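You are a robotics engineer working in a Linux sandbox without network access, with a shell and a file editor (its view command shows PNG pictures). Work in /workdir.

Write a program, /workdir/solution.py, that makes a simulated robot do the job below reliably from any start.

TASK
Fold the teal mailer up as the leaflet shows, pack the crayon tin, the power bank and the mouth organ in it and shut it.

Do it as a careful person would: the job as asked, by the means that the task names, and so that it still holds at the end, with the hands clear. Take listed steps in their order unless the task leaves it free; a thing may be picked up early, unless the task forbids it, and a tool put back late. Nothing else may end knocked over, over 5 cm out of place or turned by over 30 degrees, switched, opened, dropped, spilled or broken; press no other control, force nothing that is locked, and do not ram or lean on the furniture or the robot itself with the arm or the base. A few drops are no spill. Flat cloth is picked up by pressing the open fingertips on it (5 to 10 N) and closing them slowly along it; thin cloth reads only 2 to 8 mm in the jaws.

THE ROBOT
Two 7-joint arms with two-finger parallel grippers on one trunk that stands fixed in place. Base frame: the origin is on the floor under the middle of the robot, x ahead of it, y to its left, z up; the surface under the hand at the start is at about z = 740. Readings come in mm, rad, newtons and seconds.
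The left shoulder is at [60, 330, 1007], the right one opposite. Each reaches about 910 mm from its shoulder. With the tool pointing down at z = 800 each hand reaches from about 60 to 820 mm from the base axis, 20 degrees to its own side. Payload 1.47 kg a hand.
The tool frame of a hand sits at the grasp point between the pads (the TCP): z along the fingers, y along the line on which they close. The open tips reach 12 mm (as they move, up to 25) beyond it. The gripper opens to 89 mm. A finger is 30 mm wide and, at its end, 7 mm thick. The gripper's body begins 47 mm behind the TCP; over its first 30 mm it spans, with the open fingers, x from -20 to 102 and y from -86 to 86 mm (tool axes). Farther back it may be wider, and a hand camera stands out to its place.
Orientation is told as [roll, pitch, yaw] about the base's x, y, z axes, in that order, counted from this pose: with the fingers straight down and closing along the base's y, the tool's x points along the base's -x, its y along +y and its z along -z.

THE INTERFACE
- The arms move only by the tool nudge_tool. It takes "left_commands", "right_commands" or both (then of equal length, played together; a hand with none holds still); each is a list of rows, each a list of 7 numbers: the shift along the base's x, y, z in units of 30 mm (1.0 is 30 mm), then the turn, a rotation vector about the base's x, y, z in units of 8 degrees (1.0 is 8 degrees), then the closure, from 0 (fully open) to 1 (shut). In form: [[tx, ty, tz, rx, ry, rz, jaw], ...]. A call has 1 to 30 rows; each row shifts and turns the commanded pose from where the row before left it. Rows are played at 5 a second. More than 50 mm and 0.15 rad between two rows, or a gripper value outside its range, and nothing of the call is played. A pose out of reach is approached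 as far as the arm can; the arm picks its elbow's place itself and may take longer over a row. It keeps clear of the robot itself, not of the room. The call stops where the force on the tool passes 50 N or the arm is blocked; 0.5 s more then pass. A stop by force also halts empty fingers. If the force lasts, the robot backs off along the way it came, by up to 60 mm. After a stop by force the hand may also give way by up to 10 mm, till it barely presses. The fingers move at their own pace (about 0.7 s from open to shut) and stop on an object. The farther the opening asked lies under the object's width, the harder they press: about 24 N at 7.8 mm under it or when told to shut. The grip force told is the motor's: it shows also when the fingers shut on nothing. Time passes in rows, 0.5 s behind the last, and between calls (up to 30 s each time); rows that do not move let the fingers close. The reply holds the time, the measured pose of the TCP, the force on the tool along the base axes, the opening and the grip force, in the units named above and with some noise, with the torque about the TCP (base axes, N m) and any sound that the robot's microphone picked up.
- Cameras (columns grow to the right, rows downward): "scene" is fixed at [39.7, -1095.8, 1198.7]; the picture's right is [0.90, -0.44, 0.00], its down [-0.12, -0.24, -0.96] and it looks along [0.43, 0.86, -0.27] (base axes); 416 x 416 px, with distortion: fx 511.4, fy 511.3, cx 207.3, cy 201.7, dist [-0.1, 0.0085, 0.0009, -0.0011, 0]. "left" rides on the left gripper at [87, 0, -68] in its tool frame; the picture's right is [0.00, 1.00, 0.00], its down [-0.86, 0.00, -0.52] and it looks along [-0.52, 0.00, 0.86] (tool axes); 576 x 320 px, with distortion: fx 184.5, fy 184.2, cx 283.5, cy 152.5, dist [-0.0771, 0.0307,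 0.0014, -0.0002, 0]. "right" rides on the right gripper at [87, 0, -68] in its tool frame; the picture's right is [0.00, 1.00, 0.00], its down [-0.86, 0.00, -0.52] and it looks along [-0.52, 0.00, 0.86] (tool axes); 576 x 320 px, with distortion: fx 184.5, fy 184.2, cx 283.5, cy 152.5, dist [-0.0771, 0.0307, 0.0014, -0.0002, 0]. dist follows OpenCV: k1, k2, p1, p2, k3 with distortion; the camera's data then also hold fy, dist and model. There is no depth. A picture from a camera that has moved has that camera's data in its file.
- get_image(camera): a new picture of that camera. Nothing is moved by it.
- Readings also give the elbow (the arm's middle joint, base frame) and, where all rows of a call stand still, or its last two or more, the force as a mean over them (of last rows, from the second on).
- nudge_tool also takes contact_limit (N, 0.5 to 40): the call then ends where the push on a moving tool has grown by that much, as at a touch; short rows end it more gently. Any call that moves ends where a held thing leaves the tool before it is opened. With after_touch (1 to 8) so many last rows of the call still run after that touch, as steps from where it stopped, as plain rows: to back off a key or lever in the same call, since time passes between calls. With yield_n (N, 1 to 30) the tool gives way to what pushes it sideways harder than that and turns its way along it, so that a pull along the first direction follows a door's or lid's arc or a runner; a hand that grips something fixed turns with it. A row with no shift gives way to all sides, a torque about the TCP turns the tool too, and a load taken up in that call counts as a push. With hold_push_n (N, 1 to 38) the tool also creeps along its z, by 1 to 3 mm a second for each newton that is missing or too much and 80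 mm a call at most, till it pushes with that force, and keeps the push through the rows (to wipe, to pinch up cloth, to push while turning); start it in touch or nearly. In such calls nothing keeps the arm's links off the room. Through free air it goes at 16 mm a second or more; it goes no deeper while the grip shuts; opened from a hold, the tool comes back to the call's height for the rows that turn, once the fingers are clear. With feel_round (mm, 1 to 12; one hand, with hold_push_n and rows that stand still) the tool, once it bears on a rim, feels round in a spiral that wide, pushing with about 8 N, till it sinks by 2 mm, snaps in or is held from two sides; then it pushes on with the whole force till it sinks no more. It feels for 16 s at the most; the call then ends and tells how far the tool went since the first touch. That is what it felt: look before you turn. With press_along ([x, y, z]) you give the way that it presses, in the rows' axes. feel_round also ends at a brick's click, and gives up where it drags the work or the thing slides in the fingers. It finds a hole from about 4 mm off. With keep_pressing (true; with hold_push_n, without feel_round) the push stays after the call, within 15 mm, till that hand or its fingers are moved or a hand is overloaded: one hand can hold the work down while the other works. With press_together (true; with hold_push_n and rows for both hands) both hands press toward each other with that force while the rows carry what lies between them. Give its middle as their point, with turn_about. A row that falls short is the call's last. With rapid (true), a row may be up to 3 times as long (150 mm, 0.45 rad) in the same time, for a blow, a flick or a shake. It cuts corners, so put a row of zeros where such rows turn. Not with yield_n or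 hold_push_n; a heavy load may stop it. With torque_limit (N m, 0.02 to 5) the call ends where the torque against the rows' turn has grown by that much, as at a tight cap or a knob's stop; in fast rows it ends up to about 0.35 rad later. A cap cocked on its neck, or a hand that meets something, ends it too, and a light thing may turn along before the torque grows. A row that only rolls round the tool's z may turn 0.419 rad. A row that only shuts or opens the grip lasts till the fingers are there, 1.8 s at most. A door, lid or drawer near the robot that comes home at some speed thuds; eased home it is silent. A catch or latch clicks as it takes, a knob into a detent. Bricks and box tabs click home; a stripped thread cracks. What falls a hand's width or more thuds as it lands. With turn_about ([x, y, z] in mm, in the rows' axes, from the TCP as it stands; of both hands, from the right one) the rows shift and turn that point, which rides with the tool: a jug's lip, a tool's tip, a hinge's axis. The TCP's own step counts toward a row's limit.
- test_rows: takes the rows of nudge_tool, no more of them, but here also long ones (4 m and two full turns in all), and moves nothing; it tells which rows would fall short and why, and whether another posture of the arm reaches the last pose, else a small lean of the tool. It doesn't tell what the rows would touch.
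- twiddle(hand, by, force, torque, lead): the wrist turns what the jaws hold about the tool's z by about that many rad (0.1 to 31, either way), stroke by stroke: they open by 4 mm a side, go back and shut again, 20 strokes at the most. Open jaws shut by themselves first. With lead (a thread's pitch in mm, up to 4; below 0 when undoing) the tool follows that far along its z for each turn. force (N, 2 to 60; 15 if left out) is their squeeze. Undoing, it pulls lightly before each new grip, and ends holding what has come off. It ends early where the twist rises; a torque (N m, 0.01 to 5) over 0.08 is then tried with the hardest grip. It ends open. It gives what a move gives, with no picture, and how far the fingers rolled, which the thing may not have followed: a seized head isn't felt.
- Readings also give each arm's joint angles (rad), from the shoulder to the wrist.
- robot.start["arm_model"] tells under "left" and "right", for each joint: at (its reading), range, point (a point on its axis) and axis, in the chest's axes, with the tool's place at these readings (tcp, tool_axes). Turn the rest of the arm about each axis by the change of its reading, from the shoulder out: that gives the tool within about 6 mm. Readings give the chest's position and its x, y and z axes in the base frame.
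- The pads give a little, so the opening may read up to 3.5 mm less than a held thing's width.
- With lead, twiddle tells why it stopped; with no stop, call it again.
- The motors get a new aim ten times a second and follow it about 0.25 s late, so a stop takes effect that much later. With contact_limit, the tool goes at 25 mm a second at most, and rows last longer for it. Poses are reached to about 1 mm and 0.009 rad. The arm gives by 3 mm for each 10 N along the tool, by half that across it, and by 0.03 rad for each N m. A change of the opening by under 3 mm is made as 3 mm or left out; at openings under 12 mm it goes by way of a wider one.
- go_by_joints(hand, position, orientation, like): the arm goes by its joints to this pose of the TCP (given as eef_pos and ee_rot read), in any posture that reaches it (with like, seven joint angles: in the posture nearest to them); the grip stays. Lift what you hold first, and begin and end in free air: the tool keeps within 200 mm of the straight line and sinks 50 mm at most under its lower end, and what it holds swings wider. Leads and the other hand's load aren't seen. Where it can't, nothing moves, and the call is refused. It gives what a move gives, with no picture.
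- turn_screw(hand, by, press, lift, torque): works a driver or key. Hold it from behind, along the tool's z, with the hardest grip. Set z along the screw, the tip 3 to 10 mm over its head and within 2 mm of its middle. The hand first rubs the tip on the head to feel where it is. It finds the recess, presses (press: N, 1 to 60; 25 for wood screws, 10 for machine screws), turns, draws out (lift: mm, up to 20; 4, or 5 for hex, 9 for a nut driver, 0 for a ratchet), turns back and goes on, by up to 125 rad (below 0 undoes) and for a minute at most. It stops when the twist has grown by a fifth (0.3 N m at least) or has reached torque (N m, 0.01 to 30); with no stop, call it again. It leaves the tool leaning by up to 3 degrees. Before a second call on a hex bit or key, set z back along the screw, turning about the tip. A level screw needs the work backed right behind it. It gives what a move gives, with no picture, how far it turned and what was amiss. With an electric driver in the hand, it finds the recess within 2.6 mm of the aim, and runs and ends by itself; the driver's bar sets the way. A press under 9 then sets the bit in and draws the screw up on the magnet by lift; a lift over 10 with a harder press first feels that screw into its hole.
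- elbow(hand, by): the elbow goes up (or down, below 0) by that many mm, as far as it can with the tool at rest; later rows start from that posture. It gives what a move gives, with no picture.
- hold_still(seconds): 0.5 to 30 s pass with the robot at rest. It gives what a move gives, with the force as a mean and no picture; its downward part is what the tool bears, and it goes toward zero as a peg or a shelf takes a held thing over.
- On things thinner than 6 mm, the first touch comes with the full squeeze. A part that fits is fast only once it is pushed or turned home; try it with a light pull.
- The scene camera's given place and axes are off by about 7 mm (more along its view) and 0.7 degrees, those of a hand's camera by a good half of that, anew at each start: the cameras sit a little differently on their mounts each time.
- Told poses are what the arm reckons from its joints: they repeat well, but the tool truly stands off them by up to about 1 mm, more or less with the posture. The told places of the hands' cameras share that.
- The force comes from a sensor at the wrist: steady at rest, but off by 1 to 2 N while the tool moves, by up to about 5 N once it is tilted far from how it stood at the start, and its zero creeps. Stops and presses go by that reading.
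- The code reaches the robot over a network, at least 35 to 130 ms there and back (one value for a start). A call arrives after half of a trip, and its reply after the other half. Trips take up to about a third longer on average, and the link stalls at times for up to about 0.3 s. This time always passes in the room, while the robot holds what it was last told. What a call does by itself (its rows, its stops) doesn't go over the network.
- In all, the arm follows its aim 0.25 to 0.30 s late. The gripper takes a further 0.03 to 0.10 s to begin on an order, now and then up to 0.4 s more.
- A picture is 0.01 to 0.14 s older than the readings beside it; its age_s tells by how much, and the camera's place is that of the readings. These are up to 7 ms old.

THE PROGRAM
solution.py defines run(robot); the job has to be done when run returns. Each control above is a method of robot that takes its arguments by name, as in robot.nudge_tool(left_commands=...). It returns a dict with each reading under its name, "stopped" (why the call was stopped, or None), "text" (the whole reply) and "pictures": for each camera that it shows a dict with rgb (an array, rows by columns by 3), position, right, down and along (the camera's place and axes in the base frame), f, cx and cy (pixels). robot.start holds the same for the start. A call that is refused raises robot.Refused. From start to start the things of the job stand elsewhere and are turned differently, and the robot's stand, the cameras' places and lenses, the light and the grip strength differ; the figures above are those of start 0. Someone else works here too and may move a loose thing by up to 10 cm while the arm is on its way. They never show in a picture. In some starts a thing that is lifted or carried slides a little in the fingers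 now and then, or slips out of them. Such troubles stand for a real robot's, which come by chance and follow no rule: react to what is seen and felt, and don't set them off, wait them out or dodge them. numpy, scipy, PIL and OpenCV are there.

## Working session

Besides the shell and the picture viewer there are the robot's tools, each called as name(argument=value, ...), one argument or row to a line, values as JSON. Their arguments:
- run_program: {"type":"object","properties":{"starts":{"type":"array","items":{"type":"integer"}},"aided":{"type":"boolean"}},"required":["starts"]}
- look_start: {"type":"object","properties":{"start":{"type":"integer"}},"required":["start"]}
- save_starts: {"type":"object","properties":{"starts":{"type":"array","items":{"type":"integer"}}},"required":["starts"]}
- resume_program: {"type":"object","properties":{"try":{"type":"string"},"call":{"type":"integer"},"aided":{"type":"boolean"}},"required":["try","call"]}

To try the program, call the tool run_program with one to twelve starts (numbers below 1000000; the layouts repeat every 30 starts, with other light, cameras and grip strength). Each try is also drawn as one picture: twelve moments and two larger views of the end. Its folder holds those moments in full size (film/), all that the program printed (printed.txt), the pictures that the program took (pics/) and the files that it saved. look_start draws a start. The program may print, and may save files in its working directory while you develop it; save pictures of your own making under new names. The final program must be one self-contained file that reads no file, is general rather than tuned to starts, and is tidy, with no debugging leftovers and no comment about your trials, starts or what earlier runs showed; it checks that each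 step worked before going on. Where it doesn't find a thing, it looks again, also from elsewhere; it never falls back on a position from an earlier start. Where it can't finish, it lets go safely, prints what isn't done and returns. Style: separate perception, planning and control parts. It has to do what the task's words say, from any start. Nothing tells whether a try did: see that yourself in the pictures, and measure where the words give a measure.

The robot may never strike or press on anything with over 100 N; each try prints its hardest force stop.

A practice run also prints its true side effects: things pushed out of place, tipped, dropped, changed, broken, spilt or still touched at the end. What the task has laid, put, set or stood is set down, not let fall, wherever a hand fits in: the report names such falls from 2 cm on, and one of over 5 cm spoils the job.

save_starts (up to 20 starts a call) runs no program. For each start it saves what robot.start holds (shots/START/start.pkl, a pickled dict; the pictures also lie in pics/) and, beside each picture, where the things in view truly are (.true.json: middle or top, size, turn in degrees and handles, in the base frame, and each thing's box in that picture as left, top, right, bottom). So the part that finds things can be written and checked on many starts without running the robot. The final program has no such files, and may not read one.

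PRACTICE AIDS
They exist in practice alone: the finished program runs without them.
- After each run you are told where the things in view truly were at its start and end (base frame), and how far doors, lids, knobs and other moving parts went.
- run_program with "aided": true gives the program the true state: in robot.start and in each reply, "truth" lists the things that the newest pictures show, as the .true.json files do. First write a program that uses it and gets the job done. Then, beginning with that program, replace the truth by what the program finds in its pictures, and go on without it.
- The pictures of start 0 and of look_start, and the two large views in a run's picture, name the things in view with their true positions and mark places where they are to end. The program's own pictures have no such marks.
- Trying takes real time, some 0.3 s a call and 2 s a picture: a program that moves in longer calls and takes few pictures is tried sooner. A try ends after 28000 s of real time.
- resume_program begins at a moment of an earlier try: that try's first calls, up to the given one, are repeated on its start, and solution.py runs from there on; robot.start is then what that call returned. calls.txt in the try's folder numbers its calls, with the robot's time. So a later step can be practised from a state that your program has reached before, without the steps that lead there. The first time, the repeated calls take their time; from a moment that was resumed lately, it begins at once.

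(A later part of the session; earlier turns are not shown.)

```bash
cd /workdir; cat dev/c_*.py dev/d_*.py
```

```text
# ================================================================================ the mailer's model

CARD = 3.0
WALL_HINGE_Y = 56.5
EAR_HINGE_X = 89.9
SIDE_HINGE_X = 93.2
WING_HINGE_X = 82.0
WALL = 65.1
LID = 109.6
TUCK = 58.3
LID_HINGE_Y = 121.6
TUCK_HINGE_Y = 231.2
BOX_HEIGHT = 68.0
UPRIGHT = 90.0

Thing = namedtuple("Thing", "name length width height top colour")
THINGS = (Thing("crayon tin", 88.0, 50.0, 16.0, (88.0, 50.0), "yellow"),
          Thing("power bank", 90.0, 45.0, 16.0, (90.0, 45.0), "pink"),
          Thing("mouth organ", 100.0, 27.0, 18.0, (89.0, 25.0), None))

Panel = namedtuple("Panel", "parent hinge outward outline")


def _panels():
    """The blank's panels in its flat state: parent, a point of the crease, the way out from it, the outline."""
    def both_sides(half):
        return half + [(-x, y) for x, y in reversed(half)]

    panels = {
        "floor": Panel(None, (0, 0), (0, 0), both_sides([(93.2, -56.5), (93.2, 56.5)])),
        "front": Panel("floor", (0, -56.5), (0, -1),
                       both_sides([(89.9, -56.5), (89.9, -120.5), (11, -120.5), (8, -113.5), (3, -110.5)])),
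        "back": Panel("floor", (0, 56.5), (0, 1), both_sides([(89.9, 56.5), (89.9, 121.6)])),
        "lid": Panel("back", (0, 121.6), (0, 1), both_sides([(82, 121.6), (82, 231.2)])),
        "tuck": Panel("lid", (0, 231.2), (0, 1),
                      both_sides([(78, 231.2), (78, 267), (75, 278), (68, 286), (57, 289.5)])),
    }
    ear = [(89.9, 58.5), (141, 60), (141, 103), (118, 116), (89.9, 118)]
    wing = [(82, 124), (100, 130), (117, 143), (130, 157), (138, 171), (138, 207), (82, 224)]
    for name, s in SIDE.items():
        def add(part, parent, x, outline):
            panels[f"{name} {part}"] = Panel(parent, (s * x, 0), (s, 0), [(s * u, v) for u, v in outline])
        add("front ear", "front", 89.9, [(u, -v) for u, v in ear])
        add("back ear", "back", 89.9, ear)
        add("wing", "lid", 82.0, wing)
        add("outer", "floor", 93.2, [(93.2, -55.5), (158.3, -55.5), (158.3, 55.5), (93.2, 55.5)])
        add("top", f"{name} outer", 158.3, [(158.3, -55), (165.1, -55), (165.1, 55), (158.3, 55)])
        add("inner", f"{name} top", 165.1, [(165.1, -53.5), (227, -50.5), (227, 50.5), (165.1, 53.5)])
    return panels


PANELS = _panels()


def panel_motions(folds):
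    """For each panel the (R, t) that takes its flat points to their place with the creases at `folds`."""
    motions = {}
    for name, panel in PANELS.items():
        if panel.parent is None:
            motions[name] = np.eye(3), np.zeros(3)
            continue
        axis = np.array([panel.outward[1], -panel.outward[0], 0.0])
        own = Rotation.from_rotvec(axis * np.radians(folds.get(name, 0.0))).as_matrix()
        hinge = np.array([*panel.hinge, CARD / 2])
        R, t = motions[panel.parent]
        motions[name] = R @ own, R @ (hinge - own @ hinge) + t
    return motions



def along_outline(outline, spacing):
    """Points along a closed outline, each with the outward normal there."""
    corners = np.array(outline, float)
    sides = np.roll(corners, -1, 0) - corners
    handedness = np.sign(np.sum(corners[:, 0] * sides[:, 1] - corners[:, 1] * sides[:, 0]))
    points, normals = [], []
    for corner, side in zip(corners, sides):
        length = np.linalg.norm(side)
        count = max(1, round(length / spacing))
        points += [corner + side * (k + 0.5) / count for k in range(count)]
        normals += [handedness * np.array([side[1], -side[0]]) / length] * count
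    return np.array(points), np.array(normals)

# ====================================================================================== perception

WOOD = np.array([0.60, 0.48, 0.37], np.float32)


def table_grid(xs, ys, height):
    """Points over the table, in rows of equal x."""
    return np.stack([*np.meshgrid(xs, ys, indexing="ij"), np.full((len(xs), len(ys)), TABLE_HEIGHT + height)], -1)


def unit(vectors):
    return vectors / np.maximum(np.linalg.norm(vectors, axis=-1, keepdims=True), 1e-9)


class View:
    """One picture with its camera. Its colours are balanced on the table's wood."""

    def __init__(self, picture, mount):
        self.picture, self.hand = picture, picture["hand"]
        self.seat(mount)
        self.rgb = np.asarray(picture["rgb"], np.float32) / 255
        self.clear = 1 - self.outline_of(self._hand_parts(picture["pose"]), margin=3).astype(np.float32)
        self.clear[[0, 1, -2, -1]] = self.clear[:, [0, 1, -2, -1]] = 0
        pixels = self.project(table_grid(sweep(450, 780), sweep(-560, 560), 0))
        colours = self.sample(self.rgb, pixels)[self.sees(pixels)]
        colours = colours[colours[:, 0] > 0.85 * colours[:, 1]]
        if len(colours) > 50:
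            self.rgb *= WOOD / np.median(colours, axis=0)
        red, green, blue = cv2.split(cv2.GaussianBlur(self.rgb, (0, 0), 0.6))
        self.tealness = (green + blue) / 2 - red
        self.teal = (self.tealness > 0.015 + 0.12 * ((green + blue) / 2 + red)).astype(np.float32)
        self.pink = ((red + blue) / 2 - green > 0.02 + 0.12 * red).astype(np.float32)
        self.yellow = ((green - blue > 0.02 + 0.42 * green) & (red > 0.35)).astype(np.float32)

    def seat(self, mount):
        """Sets the camera where it was told to be, corrected by a shift and a turn in its own axes."""
        axes = np.array([self.picture[name] for name in ("right", "down", "along")], float)
        self.position = self.picture["position"] + mount[:3] @ axes
        self.axes = Rotation.from_rotvec(mount[3:], degrees=True).as_matrix() @ axes

    @staticmethod
    def _hand_parts(pose):
        gap, tip = pose.opening / 2, tip_length(pose.opening)
        finger = [(gap, tip), (gap + 7, tip), (gap + 16, tip - 36), (gap - 1, tip - 42)]
        knuckle = [(gap + 19, tip - 32), (gap + 2, tip - 32), (gap / 2, -55), (gap / 3 + 50, -62), (gap + 29, tip - 52)]
        parts = [[(x, s * y, z) for x in (-16, 16) for y, z in part] for s in (1, -1) for part in (finger, knuckle)]
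        parts.append([(x, y, z) for x in (-20, 24) for y in np.linspace(-52, 52, 9) for z in (-46, -70)])
        return [pose.p + np.array(part, float) @ pose.R.T for part in parts]

    def project(self, points):
        local = (points - self.position) @ self.axes.T
        x, y = (np.clip(local[..., i] / np.maximum(local[..., 2], 1.0), -2.5, 2.5) for i in (0, 1))
        k1, k2, p1, p2, k3 = self.picture["dist"]
        r2 = x * x + y * y
        gain = 1 + r2 * (k1 + r2 * (k2 + r2 * k3))
        u = x * gain + 2 * p1 * x * y + p2 * (r2 + 2 * x * x)
        v = y * gain + 2 * p2 * x * y + p1 * (r2 + 2 * y * y)
        return np.stack([self.picture["f"] * u + self.picture["cx"], self.picture["fy"] * v + self.picture["cy"]], -1)

    @staticmethod
    def sample(image, pixels):
        flat = pixels.reshape(-1, 2).astype(np.float32)
        rows = np.pad(flat, ((0, 512 - len(flat) % 512), (0, 0))).reshape(-1, 512, 2)
        values = cv2.remap(image, rows, None, cv2.INTER_LINEAR).reshape(-1, *image.shape[2:])
        return values[:len(flat)].reshape(*pixels.shape[:-1], *image.shape[2:])

    def sees(self, pixels):
        return self.sample(self.clear, pixels) > 0.99

    def outline_of(self, bodies, margin=0):
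        """A mask of where convex bodies, each given by points, appear."""
        mask = np.zeros(self.picture["rgb"].shape[:2], np.uint8)
        for body in bodies:
            cv2.fillConvexPoly(mask, cv2.convexHull(np.round(self.project(body) * 16).astype(np.int32)), 1, shift=4)
        return cv2.dilate(mask, np.ones((2 * margin + 1,) * 2, np.uint8))

    def steepest_fall(self, image, pixels, normals, reach):
        """How far along each normal the image falls most steeply, how steeply, and whether all that is in sight."""
        offsets = np.arange(-reach - 1.5, reach + 1.6, 0.5)
        lines = pixels[:, None] + offsets[:, None] * normals[:, None]
        values = self.sample(image, lines)
        falls = values[:, :-4] - values[:, 4:]
        best = 1 + (falls * (1 - 0.3 * (offsets[2:-2] / reach) ** 2))[:, 1:-1].argmax(1)
        before, at, after = (falls[np.arange(len(best)), best + k] for k in (-1, 0, 1))
        peak = np.clip((after - before) / np.maximum(2 * at - before - after, 1e-6) / 2, -1, 1)
        return offsets[2:-2][best] + 0.5 * peak, at, self.sees(lines).all(1)


class MailerShape:
    """Points round the outlines of all panels, which follow the mailer's place and its creases."""

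    def __init__(self):
        rims = [along_outline(panel.outline, 7.0) for panel in PANELS.values()]
        self.panel = np.concatenate([np.full(len(points), i) for i, (points, _) in enumerate(rims)])
        self.flat, normals = (np.pad(np.concatenate(part), ((0, 0), (0, 1))) for part in zip(*rims))
        self.ahead = self.flat + np.cross(normals, [0.0, 0.0, 1.0])
        self.solids = [np.array([(*point, z) for point in [*panel.outline, *points[::3]] for z in (0.0, CARD)])
                       for panel, (points, _) in zip(PANELS.values(), rims)]

    @staticmethod
    def placed(frame, folds, panel, flat):
        R, t = (np.array(part) for part in zip(*panel_motions(folds).values()))
        return frame.to_base(np.einsum("nij,nj->ni", R[panel], flat) + t[panel])

    def bodies(self, frame, folds):
        return [frame.to_base(solid @ R.T + t) for solid, (R, t) in zip(self.solids, panel_motions(folds).values())]

    def contour(self, view, frame, folds):
        """The points on the mailer's contour in a view: panels, flat places, pixels and outward normals."""
        lower, upper = (self.placed(frame, folds, self.panel, self.flat + [0, 0, z]) for z in (0, CARD))
        face = (((upper - lower) * (view.position - lower)).sum(1) > 0)[:, None] * [0, 0, CARD]
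        pixels, ahead = (view.project(self.placed(frame, folds, self.panel, flat + face))
                         for flat in (self.flat, self.ahead))
        covered = view.outline_of(self.bodies(frame, folds)).astype(np.float32)
        parts = []
        for sign in (1, -1):
            normals = sign * unit(ahead - pixels)[:, ::-1] * [1, -1]
            beyond = pixels[:, None] + np.array([2.5, 4.0, 5.5])[:, None] * normals[:, None]
            keep = (view.sample(covered, beyond).max(1) < 0.3) & view.sees(pixels)
            parts.append([part[keep] for part in (self.panel, self.flat + face, pixels, normals)])
        return [np.concatenate(part) for part in zip(*parts)]


class Eyes:
    """Finds the table, the mailer and the things in the pictures of the hands' cameras."""

    MOUNT_SPREAD = np.array([3.0, 3.0, 6.0, 0.4, 0.4, 0.4])
    CELL = 3.0

    def __init__(self):
        self.shape = MailerShape()
        self.mounts = {hand: np.zeros(6) for hand in HANDS}
        self.table = self.free_depth = None

    def views(self, pictures):
        return [View(picture, self.mounts[picture["hand"]]) for picture in pictures]

    # ------------------------------------------------------------------------------------ mailer

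    def find_blank(self, pictures):
        """The flat blank's frame, or None. Its known outline also shows how the cameras sit on their mounts."""
        frame, _, agreement = self._fit(self.views(pictures), self.likeliest_place(pictures, {}), {}, (), True)
        return frame if agreement > 0.5 else None

    def likeliest_place(self, pictures, folds):
        """Roughly where on the whole table the mailer's ground plan covers the most teal."""
        cell = 5.0
        xs, ys = np.arange(0, 1200, cell), np.arange(-700, 700, cell)
        teal, seen = 0.0, 1e-3
        for view in self.views(pictures):
            pixels = view.project(table_grid(xs, ys, CARD))
            teal, seen = teal + view.sample(view.teal, pixels) * view.sees(pixels), seen + view.sees(pixels)
        best, half = (-np.inf,), 62
        for yaw in range(0, 360, 4):
            template = np.zeros((2 * half + 1,) * 2, np.float32)
            for body in self.shape.bodies(Frame(0, 0, 0, yaw), folds):
                cv2.fillConvexPoly(template, cv2.convexHull(np.round(body[:, 1::-1] / cell + half).astype(np.int32)), 1)
            template = 2 * template - cv2.dilate(template, np.ones((13, 13)))
            scores = cv2.matchTemplate((teal / seen).astype(np.float32), template, cv2.TM_CCORR)
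            i, j = np.unravel_index(scores.argmax(), scores.shape)
            best = max(best, (scores[i, j], xs[i + half], ys[j + half], yaw))
        return Frame(best[1], best[2], TABLE_HEIGHT, wrap(best[3]))

    def measure_mailer(self, pictures, frame, folds, creases):
        """The mailer's frame and folds, from what they are expected to be; None if it is not to be seen."""
        views = self.views(pictures)
        for reach in (16.0, 120.0):
            place, angles = self._search_place(views, frame, folds, reach), dict(folds)
            for _ in range(2):
                for crease in creases:
                    angles.update(self._search_fold(views, place, angles, crease, folds))
                place, angles, agreement = self._fit(views, place, angles, creases)
            if agreement > 0.6:
                return place, angles
        return None

    def mailer_in_place(self, pictures, frame, folds):
        """Whether the mailer's contour is, to within a few millimetres, where it is expected."""
        right = wrong = 0
        for view in self.views(pictures):
            panel, flat, pixels, normals = self.shape.contour(view, frame, folds)
            distances = np.linalg.norm(self.shape.placed(frame, folds, panel, flat) - view.position, axis=1)
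            step = normals * (1.5 + 6 * view.picture["f"] / distances)[:, None]
            inside, outside = (view.sample(view.teal, pixels + k * step) > 0.5 for k in (-1, 1))
            usable = view.sees(pixels - step) & view.sees(pixels + step)
            hidden = ~inside & (view.sample(view.rgb, pixels - step).max(1) < 0.2)
            right += (usable & inside & ~outside).sum()
            wrong += (usable & ~hidden & (outside | ~inside)).sum()
        self.debug = right, wrong
        return wrong <= 0.3 * right

    def _search_place(self, views, frame, folds, reach):
        """The place within `reach` at which the contour has the most teal inside and the least outside."""
        shifts = np.linspace(-reach, reach, 2 * int(np.sqrt(reach) * 1.2) + 1)
        turns = np.linspace(-1, 1, len(shifts) // 2 * 2 - 1) * (3 + reach / 4)
        scores = np.zeros((len(turns), len(shifts), len(shifts)))
        offsets = table_grid(shifts, shifts, -TABLE_HEIGHT)[:, :, None]
        for view in views:
            panel, flat, _, normals = (part[::3] for part in self.shape.contour(view, frame, folds))
            teal = cv2.GaussianBlur(view.teal, (0, 0), 2.0)
            for k, angle in enumerate(turns):
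                pixels = view.project(self.shape.placed(frame.shifted(0, 0, angle), folds, panel, flat) + offsets)
                scores[k] += (view.sample(teal, pixels - 3 * normals) - view.sample(teal, pixels + 3 * normals)).sum(-1)
        k, i, j = np.unravel_index(scores.argmax(), scores.shape)
        return Frame(*(frame.origin + offsets[i, j, 0]), frame.yaw + turns[k])

    def _search_fold(self, views, frame, folds, crease, expected):
        """The state of one crease that explains the teal in the pictures best; where it cannot be seen, as expected.

        With an outer wall go the few shapes that the rest of its side flap can take.
        """
        if crease.endswith("outer"):
            names = [crease.replace("outer", part) for part in ("outer", "top", "inner")]
            states = [(outer, *shape) for outer in range(0, 79, 6) for shape in ((8, 0), (33, 25), (55, 57))]
            choices = [dict(zip(names, state)) for state in [(0, 0, 0), (UPRIGHT,) * 3, *states]]
        else:
            most = 96 if crease in ("lid", "front", "back") else 125
            choices = [{crease: angle} for angle in expected[crease] + 6.0 * np.arange(-25, 26) if -75 < angle < most]
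        costs = np.array([sum(abs(angle - expected[name]) for name, angle in choice.items()) for choice in choices], float)
        for view in views:
            misses = (1 - 2 * view.teal) * view.clear
            for k, choice in enumerate(choices):
                costs[k] += cv2.sumElems(misses * view.outline_of(self.shape.bodies(frame, {**folds, **choice})))[0]
        return choices[costs.argmin()]

    def _fit(self, views, frame, folds, creases, calibrate=False):
        """Fits the mailer's contour to the edges of the teal. Also tells the share of the contour that agrees."""
        def unpack(values):
            if calibrate:
                self.mounts = dict(zip(HANDS, values[-12:].reshape(2, 6)))
                for view in views:
                    view.seat(self.mounts[view.hand])
            return frame.shifted(*values[:3]), {**folds, **dict(zip(creases, values[4:]))}

        def misfit(values):
            place, angles = unpack(values)
            errors = [((view.project(self.shape.placed(place, angles, panel, flat)) - edges) * normals).sum(1) + values[3]
                      for view, panel, flat, edges, normals in matches]
            return np.concatenate([*errors, (values - prior) / spread])

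        prior = np.r_[0.0, 0.0, 0.0, 0.0, [folds[crease] for crease in creases], np.zeros(12 * calibrate)]
        spread = np.r_[50, 50, 20, 0.3, np.full(len(creases), 10.0), np.tile(self.MOUNT_SPREAD, 2 * calibrate)]
        leeway = np.r_[30, 30, 10, 2, np.full(len(creases), 12.0), np.tile(5 * self.MOUNT_SPREAD, 2 * calibrate)]
        values, count = prior, 0
        for reach in (10, 6, 3, 3) if calibrate else (6, 3):
            matches, count = [], 0
            for view in views:
                panel, flat, pixels, normals = self.shape.contour(view, *unpack(values))
                offsets, falls, in_sight = view.steepest_fall(view.tealness, pixels, normals, reach)
                edges = pixels + offsets[:, None] * normals
                good = in_sight & (falls > 0.05) & (view.sample(view.teal, edges - 1.5 * normals) > 0.3)
                matches.append((view, panel[good], flat[good], edges[good], normals[good]))
                count += in_sight.sum()
            values = least_squares(misfit, values, bounds=(prior - leeway, prior + leeway), loss="cauchy",
                                   f_scale=reach / 4, max_nfev=12).x
        return *unpack(values), (abs(misfit(values)[:-len(values)]) < 1.5).sum() / max(count, 30)

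    # ------------------------------------------------------------------------------------- table

    def find_table(self, pictures, blank):
        """The frame on the table's near edge, and a function that tells how far back the table is free at each x.

        The edge is the line at the table's height that all views agree on; lines on the floor shift between them.
        """
        views = self.views(pictures)
        xs, changes, rows = np.arange(200.0, 520.0), [], []
        for view in views:
            ys = np.clip(view.position[1], -300, 300) + sweep(-250, 250)
            pixels = view.project(table_grid(xs, ys, 0))
            usable = view.sees(pixels) & (view.sample(cv2.dilate(view.teal, np.ones((5, 5))), pixels) == 0)
            colours = np.where(usable[..., None], view.sample(view.rgb, pixels), np.nan)
            if view.position[0] > 480:
                changes.append(np.nan_to_num(np.linalg.norm(colours[6:] - colours[:-6], axis=-1)).T)
                rows.append(ys)
        profiles = [maximum_filter1d(change.sum(0) / np.maximum((change > 0).sum(0), 10), 7) for change in changes]
        agreed = np.log(np.array(profiles) + 0.02).mean(0)
        changes, ys, xs = np.concatenate(changes), np.concatenate(rows), xs[3:-3]
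        self.debug = xs, np.exp(agreed)
        near = abs(xs - xs[agreed.argmax()]) < 12
        weights = np.maximum(changes[:, near] - 0.6 * changes[:, near].max(1, keepdims=True), 0)
        good = changes[:, near].max(1) > 0.1
        edges = weights[good] @ xs[near] / weights[good].sum(1)
        edge, slope = least_squares(lambda line: line[0] + line[1] * ys[good] - edges, [np.median(edges), 0.0],
                                    loss="cauchy").x
        self.table = Frame(edge, 0.0, TABLE_HEIGHT, -90 - np.degrees(np.arctan(slope)))
        self.free_depth = self._free_depth(views, self.table, blank)
        return self.table, self.free_depth

    def _free_depth(self, views, table, blank):
        """The table is free as far back as some view shows wood, or the blank, on it."""
        across, back = sweep(-500, 500, 5), sweep(330, 640, 5)
        points = table.to_base(table_grid(across, back, -TABLE_HEIGHT))
        seen, free = np.zeros((2, len(across), len(back)), bool)
        for view in views:
            pixels = view.project(points)
            red, _, blue = np.moveaxis(view.sample(view.rgb, pixels), -1, 0)
            on_blank = view.sample(view.outline_of(self.shape.bodies(blank, {}), margin=3), pixels) > 0
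            seen |= view.sees(pixels)
            free |= view.sees(pixels) & ((blue < 0.69 * red) | on_blank)
        taken = cv2.morphologyEx((seen & ~free).astype(np.uint8), cv2.MORPH_OPEN, np.ones((7, 13), np.uint8))
        taken = cv2.dilate(taken, np.ones((13, 1), np.uint8))
        depths = np.where(taken.any(1), back[taken.argmax(1)], back[-1])
        return lambda x: np.interp(x, across, depths)

    # ------------------------------------------------------------------------------------ things

    def find_thing(self, thing, pictures, mailer, folds):
        """The frame of a thing that lies on the table, its X along the thing, or None."""
        points = table_grid(np.arange(self.table.origin[0] - 40, 960, self.CELL), np.arange(-700, 700, self.CELL), 0)
        across, back, _ = np.moveaxis(self.table.to_local(points), -1, 0)
        on_table = (back > 10) & (back < self.free_depth(across) - 10)
        return self._find(thing, self.views(pictures), points, on_table, self.shape.bodies(mailer, folds))

    def find_near(self, thing, pictures, foot, reach):
        """The frame of a thing whose underside is level with the point `foot` and within `reach` of it, or None."""
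        steps = np.arange(-reach - 70, reach + 70, self.CELL)
        points = foot + table_grid(steps, steps, -TABLE_HEIGHT)
        return self._find(thing, self.views(pictures), points, np.linalg.norm(points - foot, axis=-1) < reach, [])

    def _find(self, thing, views, feet, allowed, screens):
        """Searches a grid of places for the thing's top face; `screens` are bodies that may hide it."""
        points = feet + [0, 0, thing.height]
        slopes, likeness, weight = 0.0, 0.0, 1e-3
        for view in views:
            pixels = view.project(points)
            hidden = view.sample(view.outline_of(screens, margin=2), pixels) > 0
            usable = cv2.erode((view.sees(pixels) & ~hidden).astype(np.uint8), np.ones((3, 3)))
            usable = usable * (300 / np.linalg.norm(points - view.position, axis=-1)) ** 3
            colours = view.sample(view.rgb, pixels)
            along_x, along_y = (cv2.Sobel(colours, -1, *order) / 4 for order in ((0, 1), (1, 0)))
            tensor = np.stack([(a * b).mean(-1) for a, b in ((along_x, along_x), (along_x, along_y), (along_y, along_y))])
            slopes = slopes + usable * tensor / (tensor[0] + tensor[2] + 0.012)
            likeness = likeness + usable * view.sample(self._likeness(view, thing), pixels)
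            weight = weight + usable
        slopes, likeness = (slopes / weight).astype(np.float32), (likeness / weight).astype(np.float32)
        yaws = np.arange(0, 180, 6)
        scores = np.array([self._rectangle_scores(slopes, likeness, *np.divide(thing.top, self.CELL), yaw) for yaw in yaws])
        scores[:, ~allowed | (weight < 0.1)] = -1
        for _ in range(4):
            k, i, j = np.unravel_index(scores.argmax(), scores.shape)
            frame, strength = self._fit_thing(views, thing, Frame(*feet[i, j], yaws[k]))
            self.debug = scores[k, i, j], strength
            if strength > 0.16 and scores[k, i, j] > (0.55 if thing.colour else 0.15):
                return frame
            scores[:, np.linalg.norm(feet - feet[i, j], axis=-1) < 40] = -1
        return None

    @staticmethod
    def _likeness(view, thing):
        others = [getattr(view, colour) for colour in ("teal", "pink", "yellow") if colour != thing.colour]
        return (getattr(view, thing.colour) if thing.colour else 0.0) - np.max(others, axis=0)

    @staticmethod
    def _rectangle_scores(slopes, likeness, length, width, yaw):
        """For each cell, how much a rectangle centred there has edges on all its sides and the right colour within."""
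        u, v = (table_grid(*[np.arange(-22, 23)] * 2, 0) @ turn("z", yaw)).transpose(2, 0, 1)[:2]

        def mean_over(image, region):
            return cv2.filter2D(image, -1, (region / region.sum()).astype(np.float32))
        ends = slopes[0] * cos(yaw) ** 2 + slopes[1] * sin(2 * yaw) + slopes[2] * sin(yaw) ** 2
        sides = slopes[0] + slopes[2] - ends
        edges = [mean_over(ends - sides / 2, (abs(u - s * length / 2) < 1) & (abs(v) < width / 2)) for s in (1, -1)]
        edges += [mean_over(sides - ends / 2, (abs(v - s * width / 2) < 1) & (abs(u) < length / 2)) for s in (1, -1)]
        return (np.mean(np.sqrt(np.maximum(edges, 0)), axis=0) ** 2
                + mean_over(likeness, (abs(u) < length / 2) & (abs(v) < width / 2)))

    @staticmethod
    def _fit_thing(views, thing, frame):
        """Fits a box with its foot at `frame` to the edges in the views. Also tells how strong these are."""
        half = np.array([thing.length, thing.width]) / 2
        rim, normals = (np.pad(part, ((0, 0), (0, 1)))
                        for part in along_outline(half * [(1, 1), (-1, 1), (-1, -1), (1, -1)], 4.0))

        def strengths(places):
            total, count = 0.0, 1e-3
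            for view in views:
                facing = ((frame.to_local(view.position) - rim) * normals).sum(1) > 40
                points = np.r_[rim * [*np.divide(thing.top, 2 * half), 0] + [0, 0, thing.height], rim[facing]]
                ahead = points + np.cross(np.r_[normals, normals[facing]], [0, 0, 1])
                step = unit(view.project(frame.to_base(ahead)) - view.project(frame.to_base(points)))[:, ::-1] * [1, -1]
                pixels = view.project(np.array([place.to_base(points) for place in places]))
                change = np.linalg.norm(view.sample(view.rgb, pixels + step) - view.sample(view.rgb, pixels - step), axis=-1)
                weights = view.sees(view.project(frame.to_base(points))) / np.sum((view.position - frame.origin) ** 2)
                total, count = total + (change / (change + 0.25) * view.sees(pixels)) @ weights, count + weights.sum()
            return total / count * np.ones(len(places))

        for size in (2.0, 1.0, 0.4):
            steps = size * np.arange(-3, 4)
            places = [frame.shifted(x, y, angle) for x in steps for y in steps for angle in steps]
            found = strengths(places)
            frame = places[found.argmax()]
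        return frame, found.max()
```

```bash
cd /workdir; cat dev/e_*.py
```

```text
# ======================================================================================== planning

CAMERA_EDGE = (FINGER_HALF_WIDTH, 0.0, 0.0)
FAR_EDGE = (-FINGER_HALF_WIDTH, 0.0, 0.0)
SKIM = 0.3
WING_GRIP = 60.0
ROLL_OPENING = 36.0
CATCH_OPENING = 46.0
FRONT_OVERHANGS = 83.0
SIDES_OVERHANG = 20.0
PACKING_Y = 4.0
WORK_HALF_WIDTH = 365.0
BLANK_MIDDLE = (0.0, 58.0, 0.0)

Stroke = namedtuple("Stroke", "pin angle hand spot normal")


class TurningPlanner:
    """Brings the flat blank round in strokes: one fingertip pins it while the other swings it about that pin.

    Places are complex numbers in the table's frame: real to the right, imaginary back from the near edge.
    """

    STEP, STEPS, BEAM, DEPTH = 8.0, 11, 50, 8
    REACH, SHOULDER = 685.0, (60.0, 330.0)
    HALF_PINS = np.array([78 + 44j, 78 - 44j, 76 - 106j, 76 + 108j, 68 + 217j, 146 + 42j, 146 - 42j,
                          212 + 37j, 212 - 37j, 48 + 275j])
    HALF_SPOTS = np.array([205 - 51.6j, 205 + 51.6j, 141 - 85j, 141 + 85j, 65 - 120.5j, 138 + 189j, 78 + 256j,
                           40 + 289.5j])
    HALF_NORMALS = np.array([-1j, 1j, 1, 1, -1j, 1, 1, 1j])
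    PINS, SPOTS, NORMALS = (np.r_[half, -half.conj()] for half in (HALF_PINS, HALF_SPOTS, HALF_NORMALS))
    RIM = np.concatenate([along_outline(panel.outline, 30.0)[0] @ [1, 1j] for name, panel in PANELS.items()
                          if name.endswith(("ear", "wing", "inner", "tuck", "front"))])

    def __init__(self, table, free_depth, obstacles):
        """free_depth gives for each x how far back the table is free; obstacles are the frames of loose things."""
        self.table, self.free_depth = table, free_depth
        self.obstacles = [complex(*table.place_of(frame)[:2]) for frame in obstacles]

    @staticmethod
    def arrived(x, y, yaw, slack=0.0):
        return abs(x) <= 22 + slack and 60 - slack <= y <= 190 + slack and abs(yaw) <= 8.5 + slack / 3

    def _room(self, points):
        room = np.minimum(self.free_depth(points.real) - 12 - points.imag, 480 - abs(points.real))
        for obstacle in self.obstacles:
            room = np.minimum(room, abs(points - obstacle) - 62)
        return room

    def _reaches(self, hand, points):
        across = SIDE[hand] * points.real
        ahead = points.imag + self.table.origin[0] - self.SHOULDER[0]
        return (np.hypot(ahead, across - self.SHOULDER[1]) < self.REACH) & (across > -120) & (ahead > 170)

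    def _strokes(self, origin, yaw):
        """Yields every possible stroke with the origin and the yaw that it leads to."""
        facing = np.exp(1j * np.radians(yaw))
        pins = (origin + self.PINS * facing)[:, None, None]
        least_room = min(0.0, self._room(origin + self.RIM * facing).min()) - 1.0
        for sense in (1, -1):
            first = self.STEP - wrap(sense * yaw, self.STEP)
            angles = sense * np.r_[0.0, first + self.STEP * np.arange(self.STEPS)]
            turns = np.exp(1j * np.radians(angles))[None, :, None]

            def swung(points):
                return pins + (origin + np.atleast_1d(points) * facing - pins) * turns
            rim, fingers = swung(self.RIM), swung(self.SPOTS + 18 * self.NORMALS)
            lies_well = ((self._room(rim).min(2) >= least_room) & (rim.imag.min(2) > -105)
                         & (swung(1j * BLANK_MIDDLE[1])[..., 0].imag > 100))
            levers = sense * ((self.SPOTS - self.PINS[:, None]).conj() * -self.NORMALS).imag
            usable = (lies_well[..., None] & (levers[:, None] >= 100) & (pins.imag > 25)
                      & (self._room(fingers) > 35) & (abs(fingers - pins) > 150))
            origins = swung(0j)[..., 0]
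            scores = np.array([levers[:, None] * np.logical_and.accumulate(
                usable & self._reaches(hand, fingers) & self._reaches(OTHER[hand], pins)
                & (SIDE[hand] * (fingers - pins).real > 70), axis=1) for hand in HANDS])
            for p, k in zip(*np.nonzero(scores.max((0, 3)) > 0)):
                if k:
                    h, e = np.unravel_index(scores[:, p, k].argmax(), (2, len(self.SPOTS)))
                    yield (Stroke(self.PINS[p], angles[k], HANDS[h], self.SPOTS[e], self.NORMALS[e]),
                           origins[p, k], wrap(yaw + angles[k]))

    def plan(self, blank):
        """The fewest strokes that bring the blank in front of the robot, or those that get it nearest."""
        def remaining(entry):
            _, origin, yaw = entry
            middle = origin + 1j * BLANK_MIDDLE[1] * np.exp(1j * np.radians(yaw))
            return abs(yaw) / 60 + abs(middle - 175j) / 70

        x, y, yaw = self.table.place_of(blank)
        beam, best = [([], complex(x, y), yaw)], None
        for _ in range(self.DEPTH):
            reached = {}
            for strokes, origin, yaw in beam:
                for stroke, new_origin, new_yaw in self._strokes(origin, yaw):
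                    cell = round(new_origin.real / 20), round(new_origin.imag / 20), round(new_yaw / self.STEP)
                    reached.setdefault(cell, (strokes + [stroke], new_origin, new_yaw))
            ranked = sorted(reached.values(), key=remaining)
            for strokes, origin, yaw in ranked:
                if self.arrived(origin.real, origin.imag, yaw):
                    return strokes
            if ranked and (best is None or remaining(ranked[0]) < remaining(best)):
                best = ranked[0]
            beam = ranked[:self.BEAM]
        return best[0] if best else []


def parking_place(table, thing_frame, blank, others):
    """The nearest free place beside the working space, on the thing's own side."""
    x, y, _ = table.place_of(thing_frame)
    rim = blank.to_base(np.c_[TurningPlanner.RIM.real, TurningPlanner.RIM.imag, 0 * TurningPlanner.RIM.real])
    farthest = min(330.0, 690.0 - table.origin[0])

    def cost(place):
        spot = table.to_base([*place, 0.0])
        crowding = sum(max(0.0, 135 - np.linalg.norm(spot - other.origin)) for other in others)
        crowding += max(0.0, 110 - np.linalg.norm(rim - spot, axis=1).min())
        return 10 * crowding + np.hypot(place[0] - x, place[1] - y)
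    return table.shifted(*min(((np.sign(x) * u, v) for u in (410, 435, 460, 485) for v in sweep(75, farthest, 20)),
                              key=cost))


def packing_place(thing, packed):
    """The X for a thing in the box: squarely on what lies there or well clear of it; the narrow one across it all."""
    xs = [x for x, _, _ in packed] or [0.0]
    if thing.width < 35:
        return np.clip(np.mean(xs), -20, 20)
    return np.clip(xs[-1], -25, 25) if abs(xs[-1]) < 37 else -25 * np.sign(xs[-1])


def upright(table, hand, point, direction, nearest_spin, opening=0.0):
    """The hand pointing down at a point of the base frame, its flat sides facing along `direction` (a base yaw)."""
    spin = nearest_spin + wrap(SIDE[hand] * (table.yaw + 90 - direction) - nearest_spin, 180)
    return Frame(*point, table.yaw).hand(hand, (0, 0, 0), spin=spin, opening=opening)


def upright_posture(spin):
    """Joint angles with the elbow up and the upper arm untwisted, from which all of the work is within range."""
    return np.radians([22.0, 0.0, 0.0, 112.0, 0.0, 70.0, spin - 162.0])


def viewpoint(table, mailer, hand):
    """High beside the mailer, the camera looking across it."""
    x, y, _ = table.to_local(mailer.to_base(BLANK_MIDDLE))
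    over = table.shifted(np.clip(x, -120, 120), min(y, 630 - table.origin[0]))
    return over.hand(hand, (130, 0, 240), spin=270, out=15, opening=FULL_OPENING)


def survey_poses(hand):
    """Places from which the hand, turned four ways, sees the whole table."""
    ahead = Frame(0, 0, TABLE_HEIGHT, -90)
    return [ahead.hand(hand, point, spin=spin, opening=FULL_OPENING)
            for point, spin in (((200, 480, 270), 5), ((260, 560, 270), 90), ((200, 570, 250), 180),
                                ((200, 560, 250), 270))]


def stroke_ways(table, blank, stroke):
    """The pinning hand's pose, and the pushing hand's way from beside the card's edge to the stroke's end."""
    pin = blank.shifted(stroke.pin.real, stroke.pin.imag)
    direction = blank.yaw + np.degrees(np.angle(stroke.normal))
    midway = upright(table, stroke.hand, pin.origin, direction + stroke.angle / 2, 160)

    def pusher(angle, gap):
        arm = stroke.spot + (FINGER_HALF_WIDTH + gap) * stroke.normal - stroke.pin
        point = pin.shifted(0, 0, angle).to_base([arm.real, arm.imag, SKIM + tip_length(0)])
        return Pose(point, turn("z", angle - stroke.angle / 2) @ midway.R, 0.0)
    return (upright(table, OTHER[stroke.hand], pin.origin + [0, 0, 0.5], table.yaw, 270),
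            [pusher(0, 10)] + [pusher(angle, 0) for angle in sweep(0, stroke.angle, 3)] + [pusher(stroke.angle, 6)])


def side_flap_push(frame, hand, sense, gap=0.0):
    """The shut hand at the rear edge of its side flap (sense -1) or at the front edge (sense 1)."""
    return frame.hand(hand, (200, -sense * (52 + FINGER_HALF_WIDTH + gap), SKIM), spin=180)


def front_wall_push(frame, hand, gap):
    return frame.hand(hand, (70, -WALL_HINGE_Y - CARD / 2 - FINGER_HALF_WIDTH - gap, 7), spin=180, out=15)


def wing_grip(frame, hand, lid_hinge, lid_slope, opening=0.0, out=84.0):
    """A hand that lies nearly level with a wing between its fingers; lid_hinge is (Y, Z)."""
    point = (WING_HINGE_X + 10, lid_hinge[0] + WING_GRIP * cos(lid_slope), lid_hinge[1] + WING_GRIP * sin(lid_slope))
    pose = frame.hand(hand, point, spin=180, out=out, front=lid_slope)
    return pose._replace(opening=opening)


def lid_hinge_at(back):
    return WALL_HINGE_Y + WALL * cos(back), CARD / 2 + WALL * sin(back)


def back_wall_way(frame, backs, lid_slopes):
    return [wing_grip(frame, "right", lid_hinge_at(back), slope) for back, slope in zip(backs, lid_slopes)]


def front_wall_way(frame, angles):
    """The shut right hand lifts the front wall from below and folds it over."""
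    way = []
    for a in angles:
        point = (62, -WALL_HINGE_Y - 52 * cos(a) - CARD / 2 * sin(a), CARD / 2 * (1 - cos(a)) + 52 * sin(a))
        way.append(frame.hand("right", point, spin=0, front=np.interp(a, [40, 110], [33, 5]), at=FAR_EDGE))
    return way


def front_ear_way(frame, hand, angles, gap=0.0):
    """The upright hand turns with the ear and pushes it round with the flat side of its fingers."""
    off = CARD / 2 + gap
    return [frame.hand(hand, (EAR_HINGE_X + 35 * cos(a) + off * sin(a), -WALL_HINGE_Y - 1 + 35 * sin(a) - off * cos(a), 7),
                       spin=180 - a, at=CAMERA_EDGE) for a in angles]


def behind_back_ear(frame, hand, x, y):
    return frame.hand(hand, (x, y, 22), spin=180, out=58)


def back_ear_way(frame, hand, angles):
    """The hand reaches in from the side, under the wing, and sweeps the ear round with its tip."""
    way = []
    for a in angles:
        radius = np.interp(a, [90, 120], [32, 42])
        off = FINGER_HALF_WIDTH * abs(cos(a)) + CARD / 2
        point = (EAR_HINGE_X + radius * cos(a) + off * sin(a), WALL_HINGE_Y + 1 - radius * sin(a) + off * cos(a), 16)
        way.append(frame.hand(hand, point, spin=180, out=50, at=(0, -5, 0)))
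    return way


def ear_press(frame, hand, height):
    """The open hand with a fingertip over the top corner of each of its two ears."""
    return frame.hand(hand, (EAR_HINGE_X + 2, 0, height), spin=270, opening=76)


def floor_hold(frame, hand):
    """The shut hand on its own side of the floor, leaning away from the other hand."""
    return frame.hand(hand, (56, 3, CARD), spin=270, out=15, at=CAMERA_EDGE)


def flap_point(outer, top, y, reach):
    """A point on the underside of the right inner wall, `reach` from its crease."""
    R, t = panel_motions({"right outer": outer, "right top": top})["right inner"]
    return R @ [PANELS["right inner"].hinge[0] + reach, y, 0.0] + t


def flap_lift_way(frame, hand, angles):
    """The pad of the open hand's outer finger lifts the strip of the side flap that overhangs the table."""
    return [frame.hand(hand, flap_point(min(a, 90), max(a - 90, 0), -50, np.interp(a, [-12, 20], [55, 48])),
                       spin=180, out=28, front=-10, opening=FULL_OPENING, at=(0, FULL_OPENING / 2, 0))
            for a in angles]


def flap_roll_way(frame, hand):
    """The inner finger rolls the raised side flap over until its inner wall lies level."""
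    stations = [(30, 10, 40, 25, -5), (50, 20, 40, 25, -5), (70, 25, 40, 25, 0), (90, 25, 38, 25, 0),
                (90, 45, 34, 22, 3), (90, 65, 31, 15, 6), (90, 80, 29, 8, 8), (90, 90, 29, 3, 10)]
    return [frame.hand(hand, flap_point(outer, top, -8, reach), spin=180, out=out, front=front,
                       opening=ROLL_OPENING, at=(0, -ROLL_OPENING / 2 - 4, 0))
            for outer, top, reach, out, front in stations]


def flap_catch_way(frame, hand, outer):
    """The open hand takes a side flap that has sprung back curled, and stands its outer wall up again."""
    flat = Frame(0, 0, 0, 0).hand(hand, (SIDE_HINGE_X + 54, -8, -1), spin=180, out=90, opening=CATCH_OPENING,
                                  at=(0, CATCH_OPENING / 2, 0))
    return [carried(frame, {f"{hand} outer": a}, f"{hand} outer", flat) for a in sweep(max(outer - 8, 28), UPRIGHT)]


def straddle(frame, hand, height, opening, gap, out=0.0):
    """The hand astride the side wall, its outer pad `gap` from the outer wall."""
    return frame.hand(hand, (SIDE_HINGE_X + CARD / 2 + gap, -8, height), spin=180, out=out, front=10,
                      opening=opening, at=(0, opening / 2, 0))


def carried(frame, folds, panel, flat_pose):
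    """Where a hand that holds a panel in the flat blank comes to when the creases are at `folds`."""
    R, t = panel_motions(folds)[panel]
    return Pose(frame.to_base(R @ flat_pose.p + t), frame.R @ R @ flat_pose.R, flat_pose.opening)


def tuck_grip(frame, lid, tuck):
    """The right hand lies level and holds the tuck flap from the side."""
    flat = Frame(0, 0, 0, 0).hand("right", (63, TUCK_HINGE_Y + 43, CARD / 2), spin=0, out=90)
    return carried(frame, {"back": UPRIGHT, "lid": lid, "tuck": tuck}, "tuck", flat)


def wing_pinch(frame, hand, lid, wing, opening=0.0):
    """The hand holds its wing by the faces, at a slant to the wing's crease."""
    s = SIDE[hand]
    spot = Frame(s * (WING_HINGE_X + 34), LID_HINGE_Y + 62, 0, s * 30)
    flat = spot.hand(hand, (0, 0, CARD / 2), spin=180, out=90, opening=opening)
    return carried(frame, {"back": UPRIGHT, "lid": lid, hand + " wing": wing}, hand + " wing", flat)


def wing_clamp(frame, hand, lid, x, behind, opening):
    """The level hand with its tips at `x`: one pad `behind` the lid, the other over the wing."""
    flat = Frame(0, 0, 0, 0).hand(hand, (x, LID_HINGE_Y + 64, opening / 2 - behind), spin=180, out=90, opening=opening)
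    return carried(frame, {"back": UPRIGHT, "lid": lid}, "lid", flat)


def wall_hold(frame):
    """The shut left hand on top of the left wall, leaning out of the lid's way."""
    return frame.hand("left", (91, -10, BOX_HEIGHT), spin=180, out=55, at=(0, 5, 0))


def lid_tongs(frame, lid, reach, tuck=None, opening=FULL_OPENING):
    """The upright right hand: its rear finger on the lid and, if `tuck` is given, its front finger on the tuck flap."""
    motions = panel_motions({"back": UPRIGHT, "lid": lid, "tuck": tuck or 0.0})
    rear, end = (motions["lid"][0] @ [0, LID_HINGE_Y + r, 0] + motions["lid"][1] for r in (reach, LID + 2))
    rear[1] = max(rear[1], end[1])
    if tuck:
        crease, tip = (motions["tuck"][0] @ [0, TUCK_HINGE_Y + r, 0] + motions["tuck"][1] for r in (0, TUCK))
        opening = rear[1] - np.interp(rear[2], [tip[2], crease[2]], [tip[1], crease[1]])
    return frame.hand("right", rear - [0, opening / 2, 0], spin=270, opening=opening)
```

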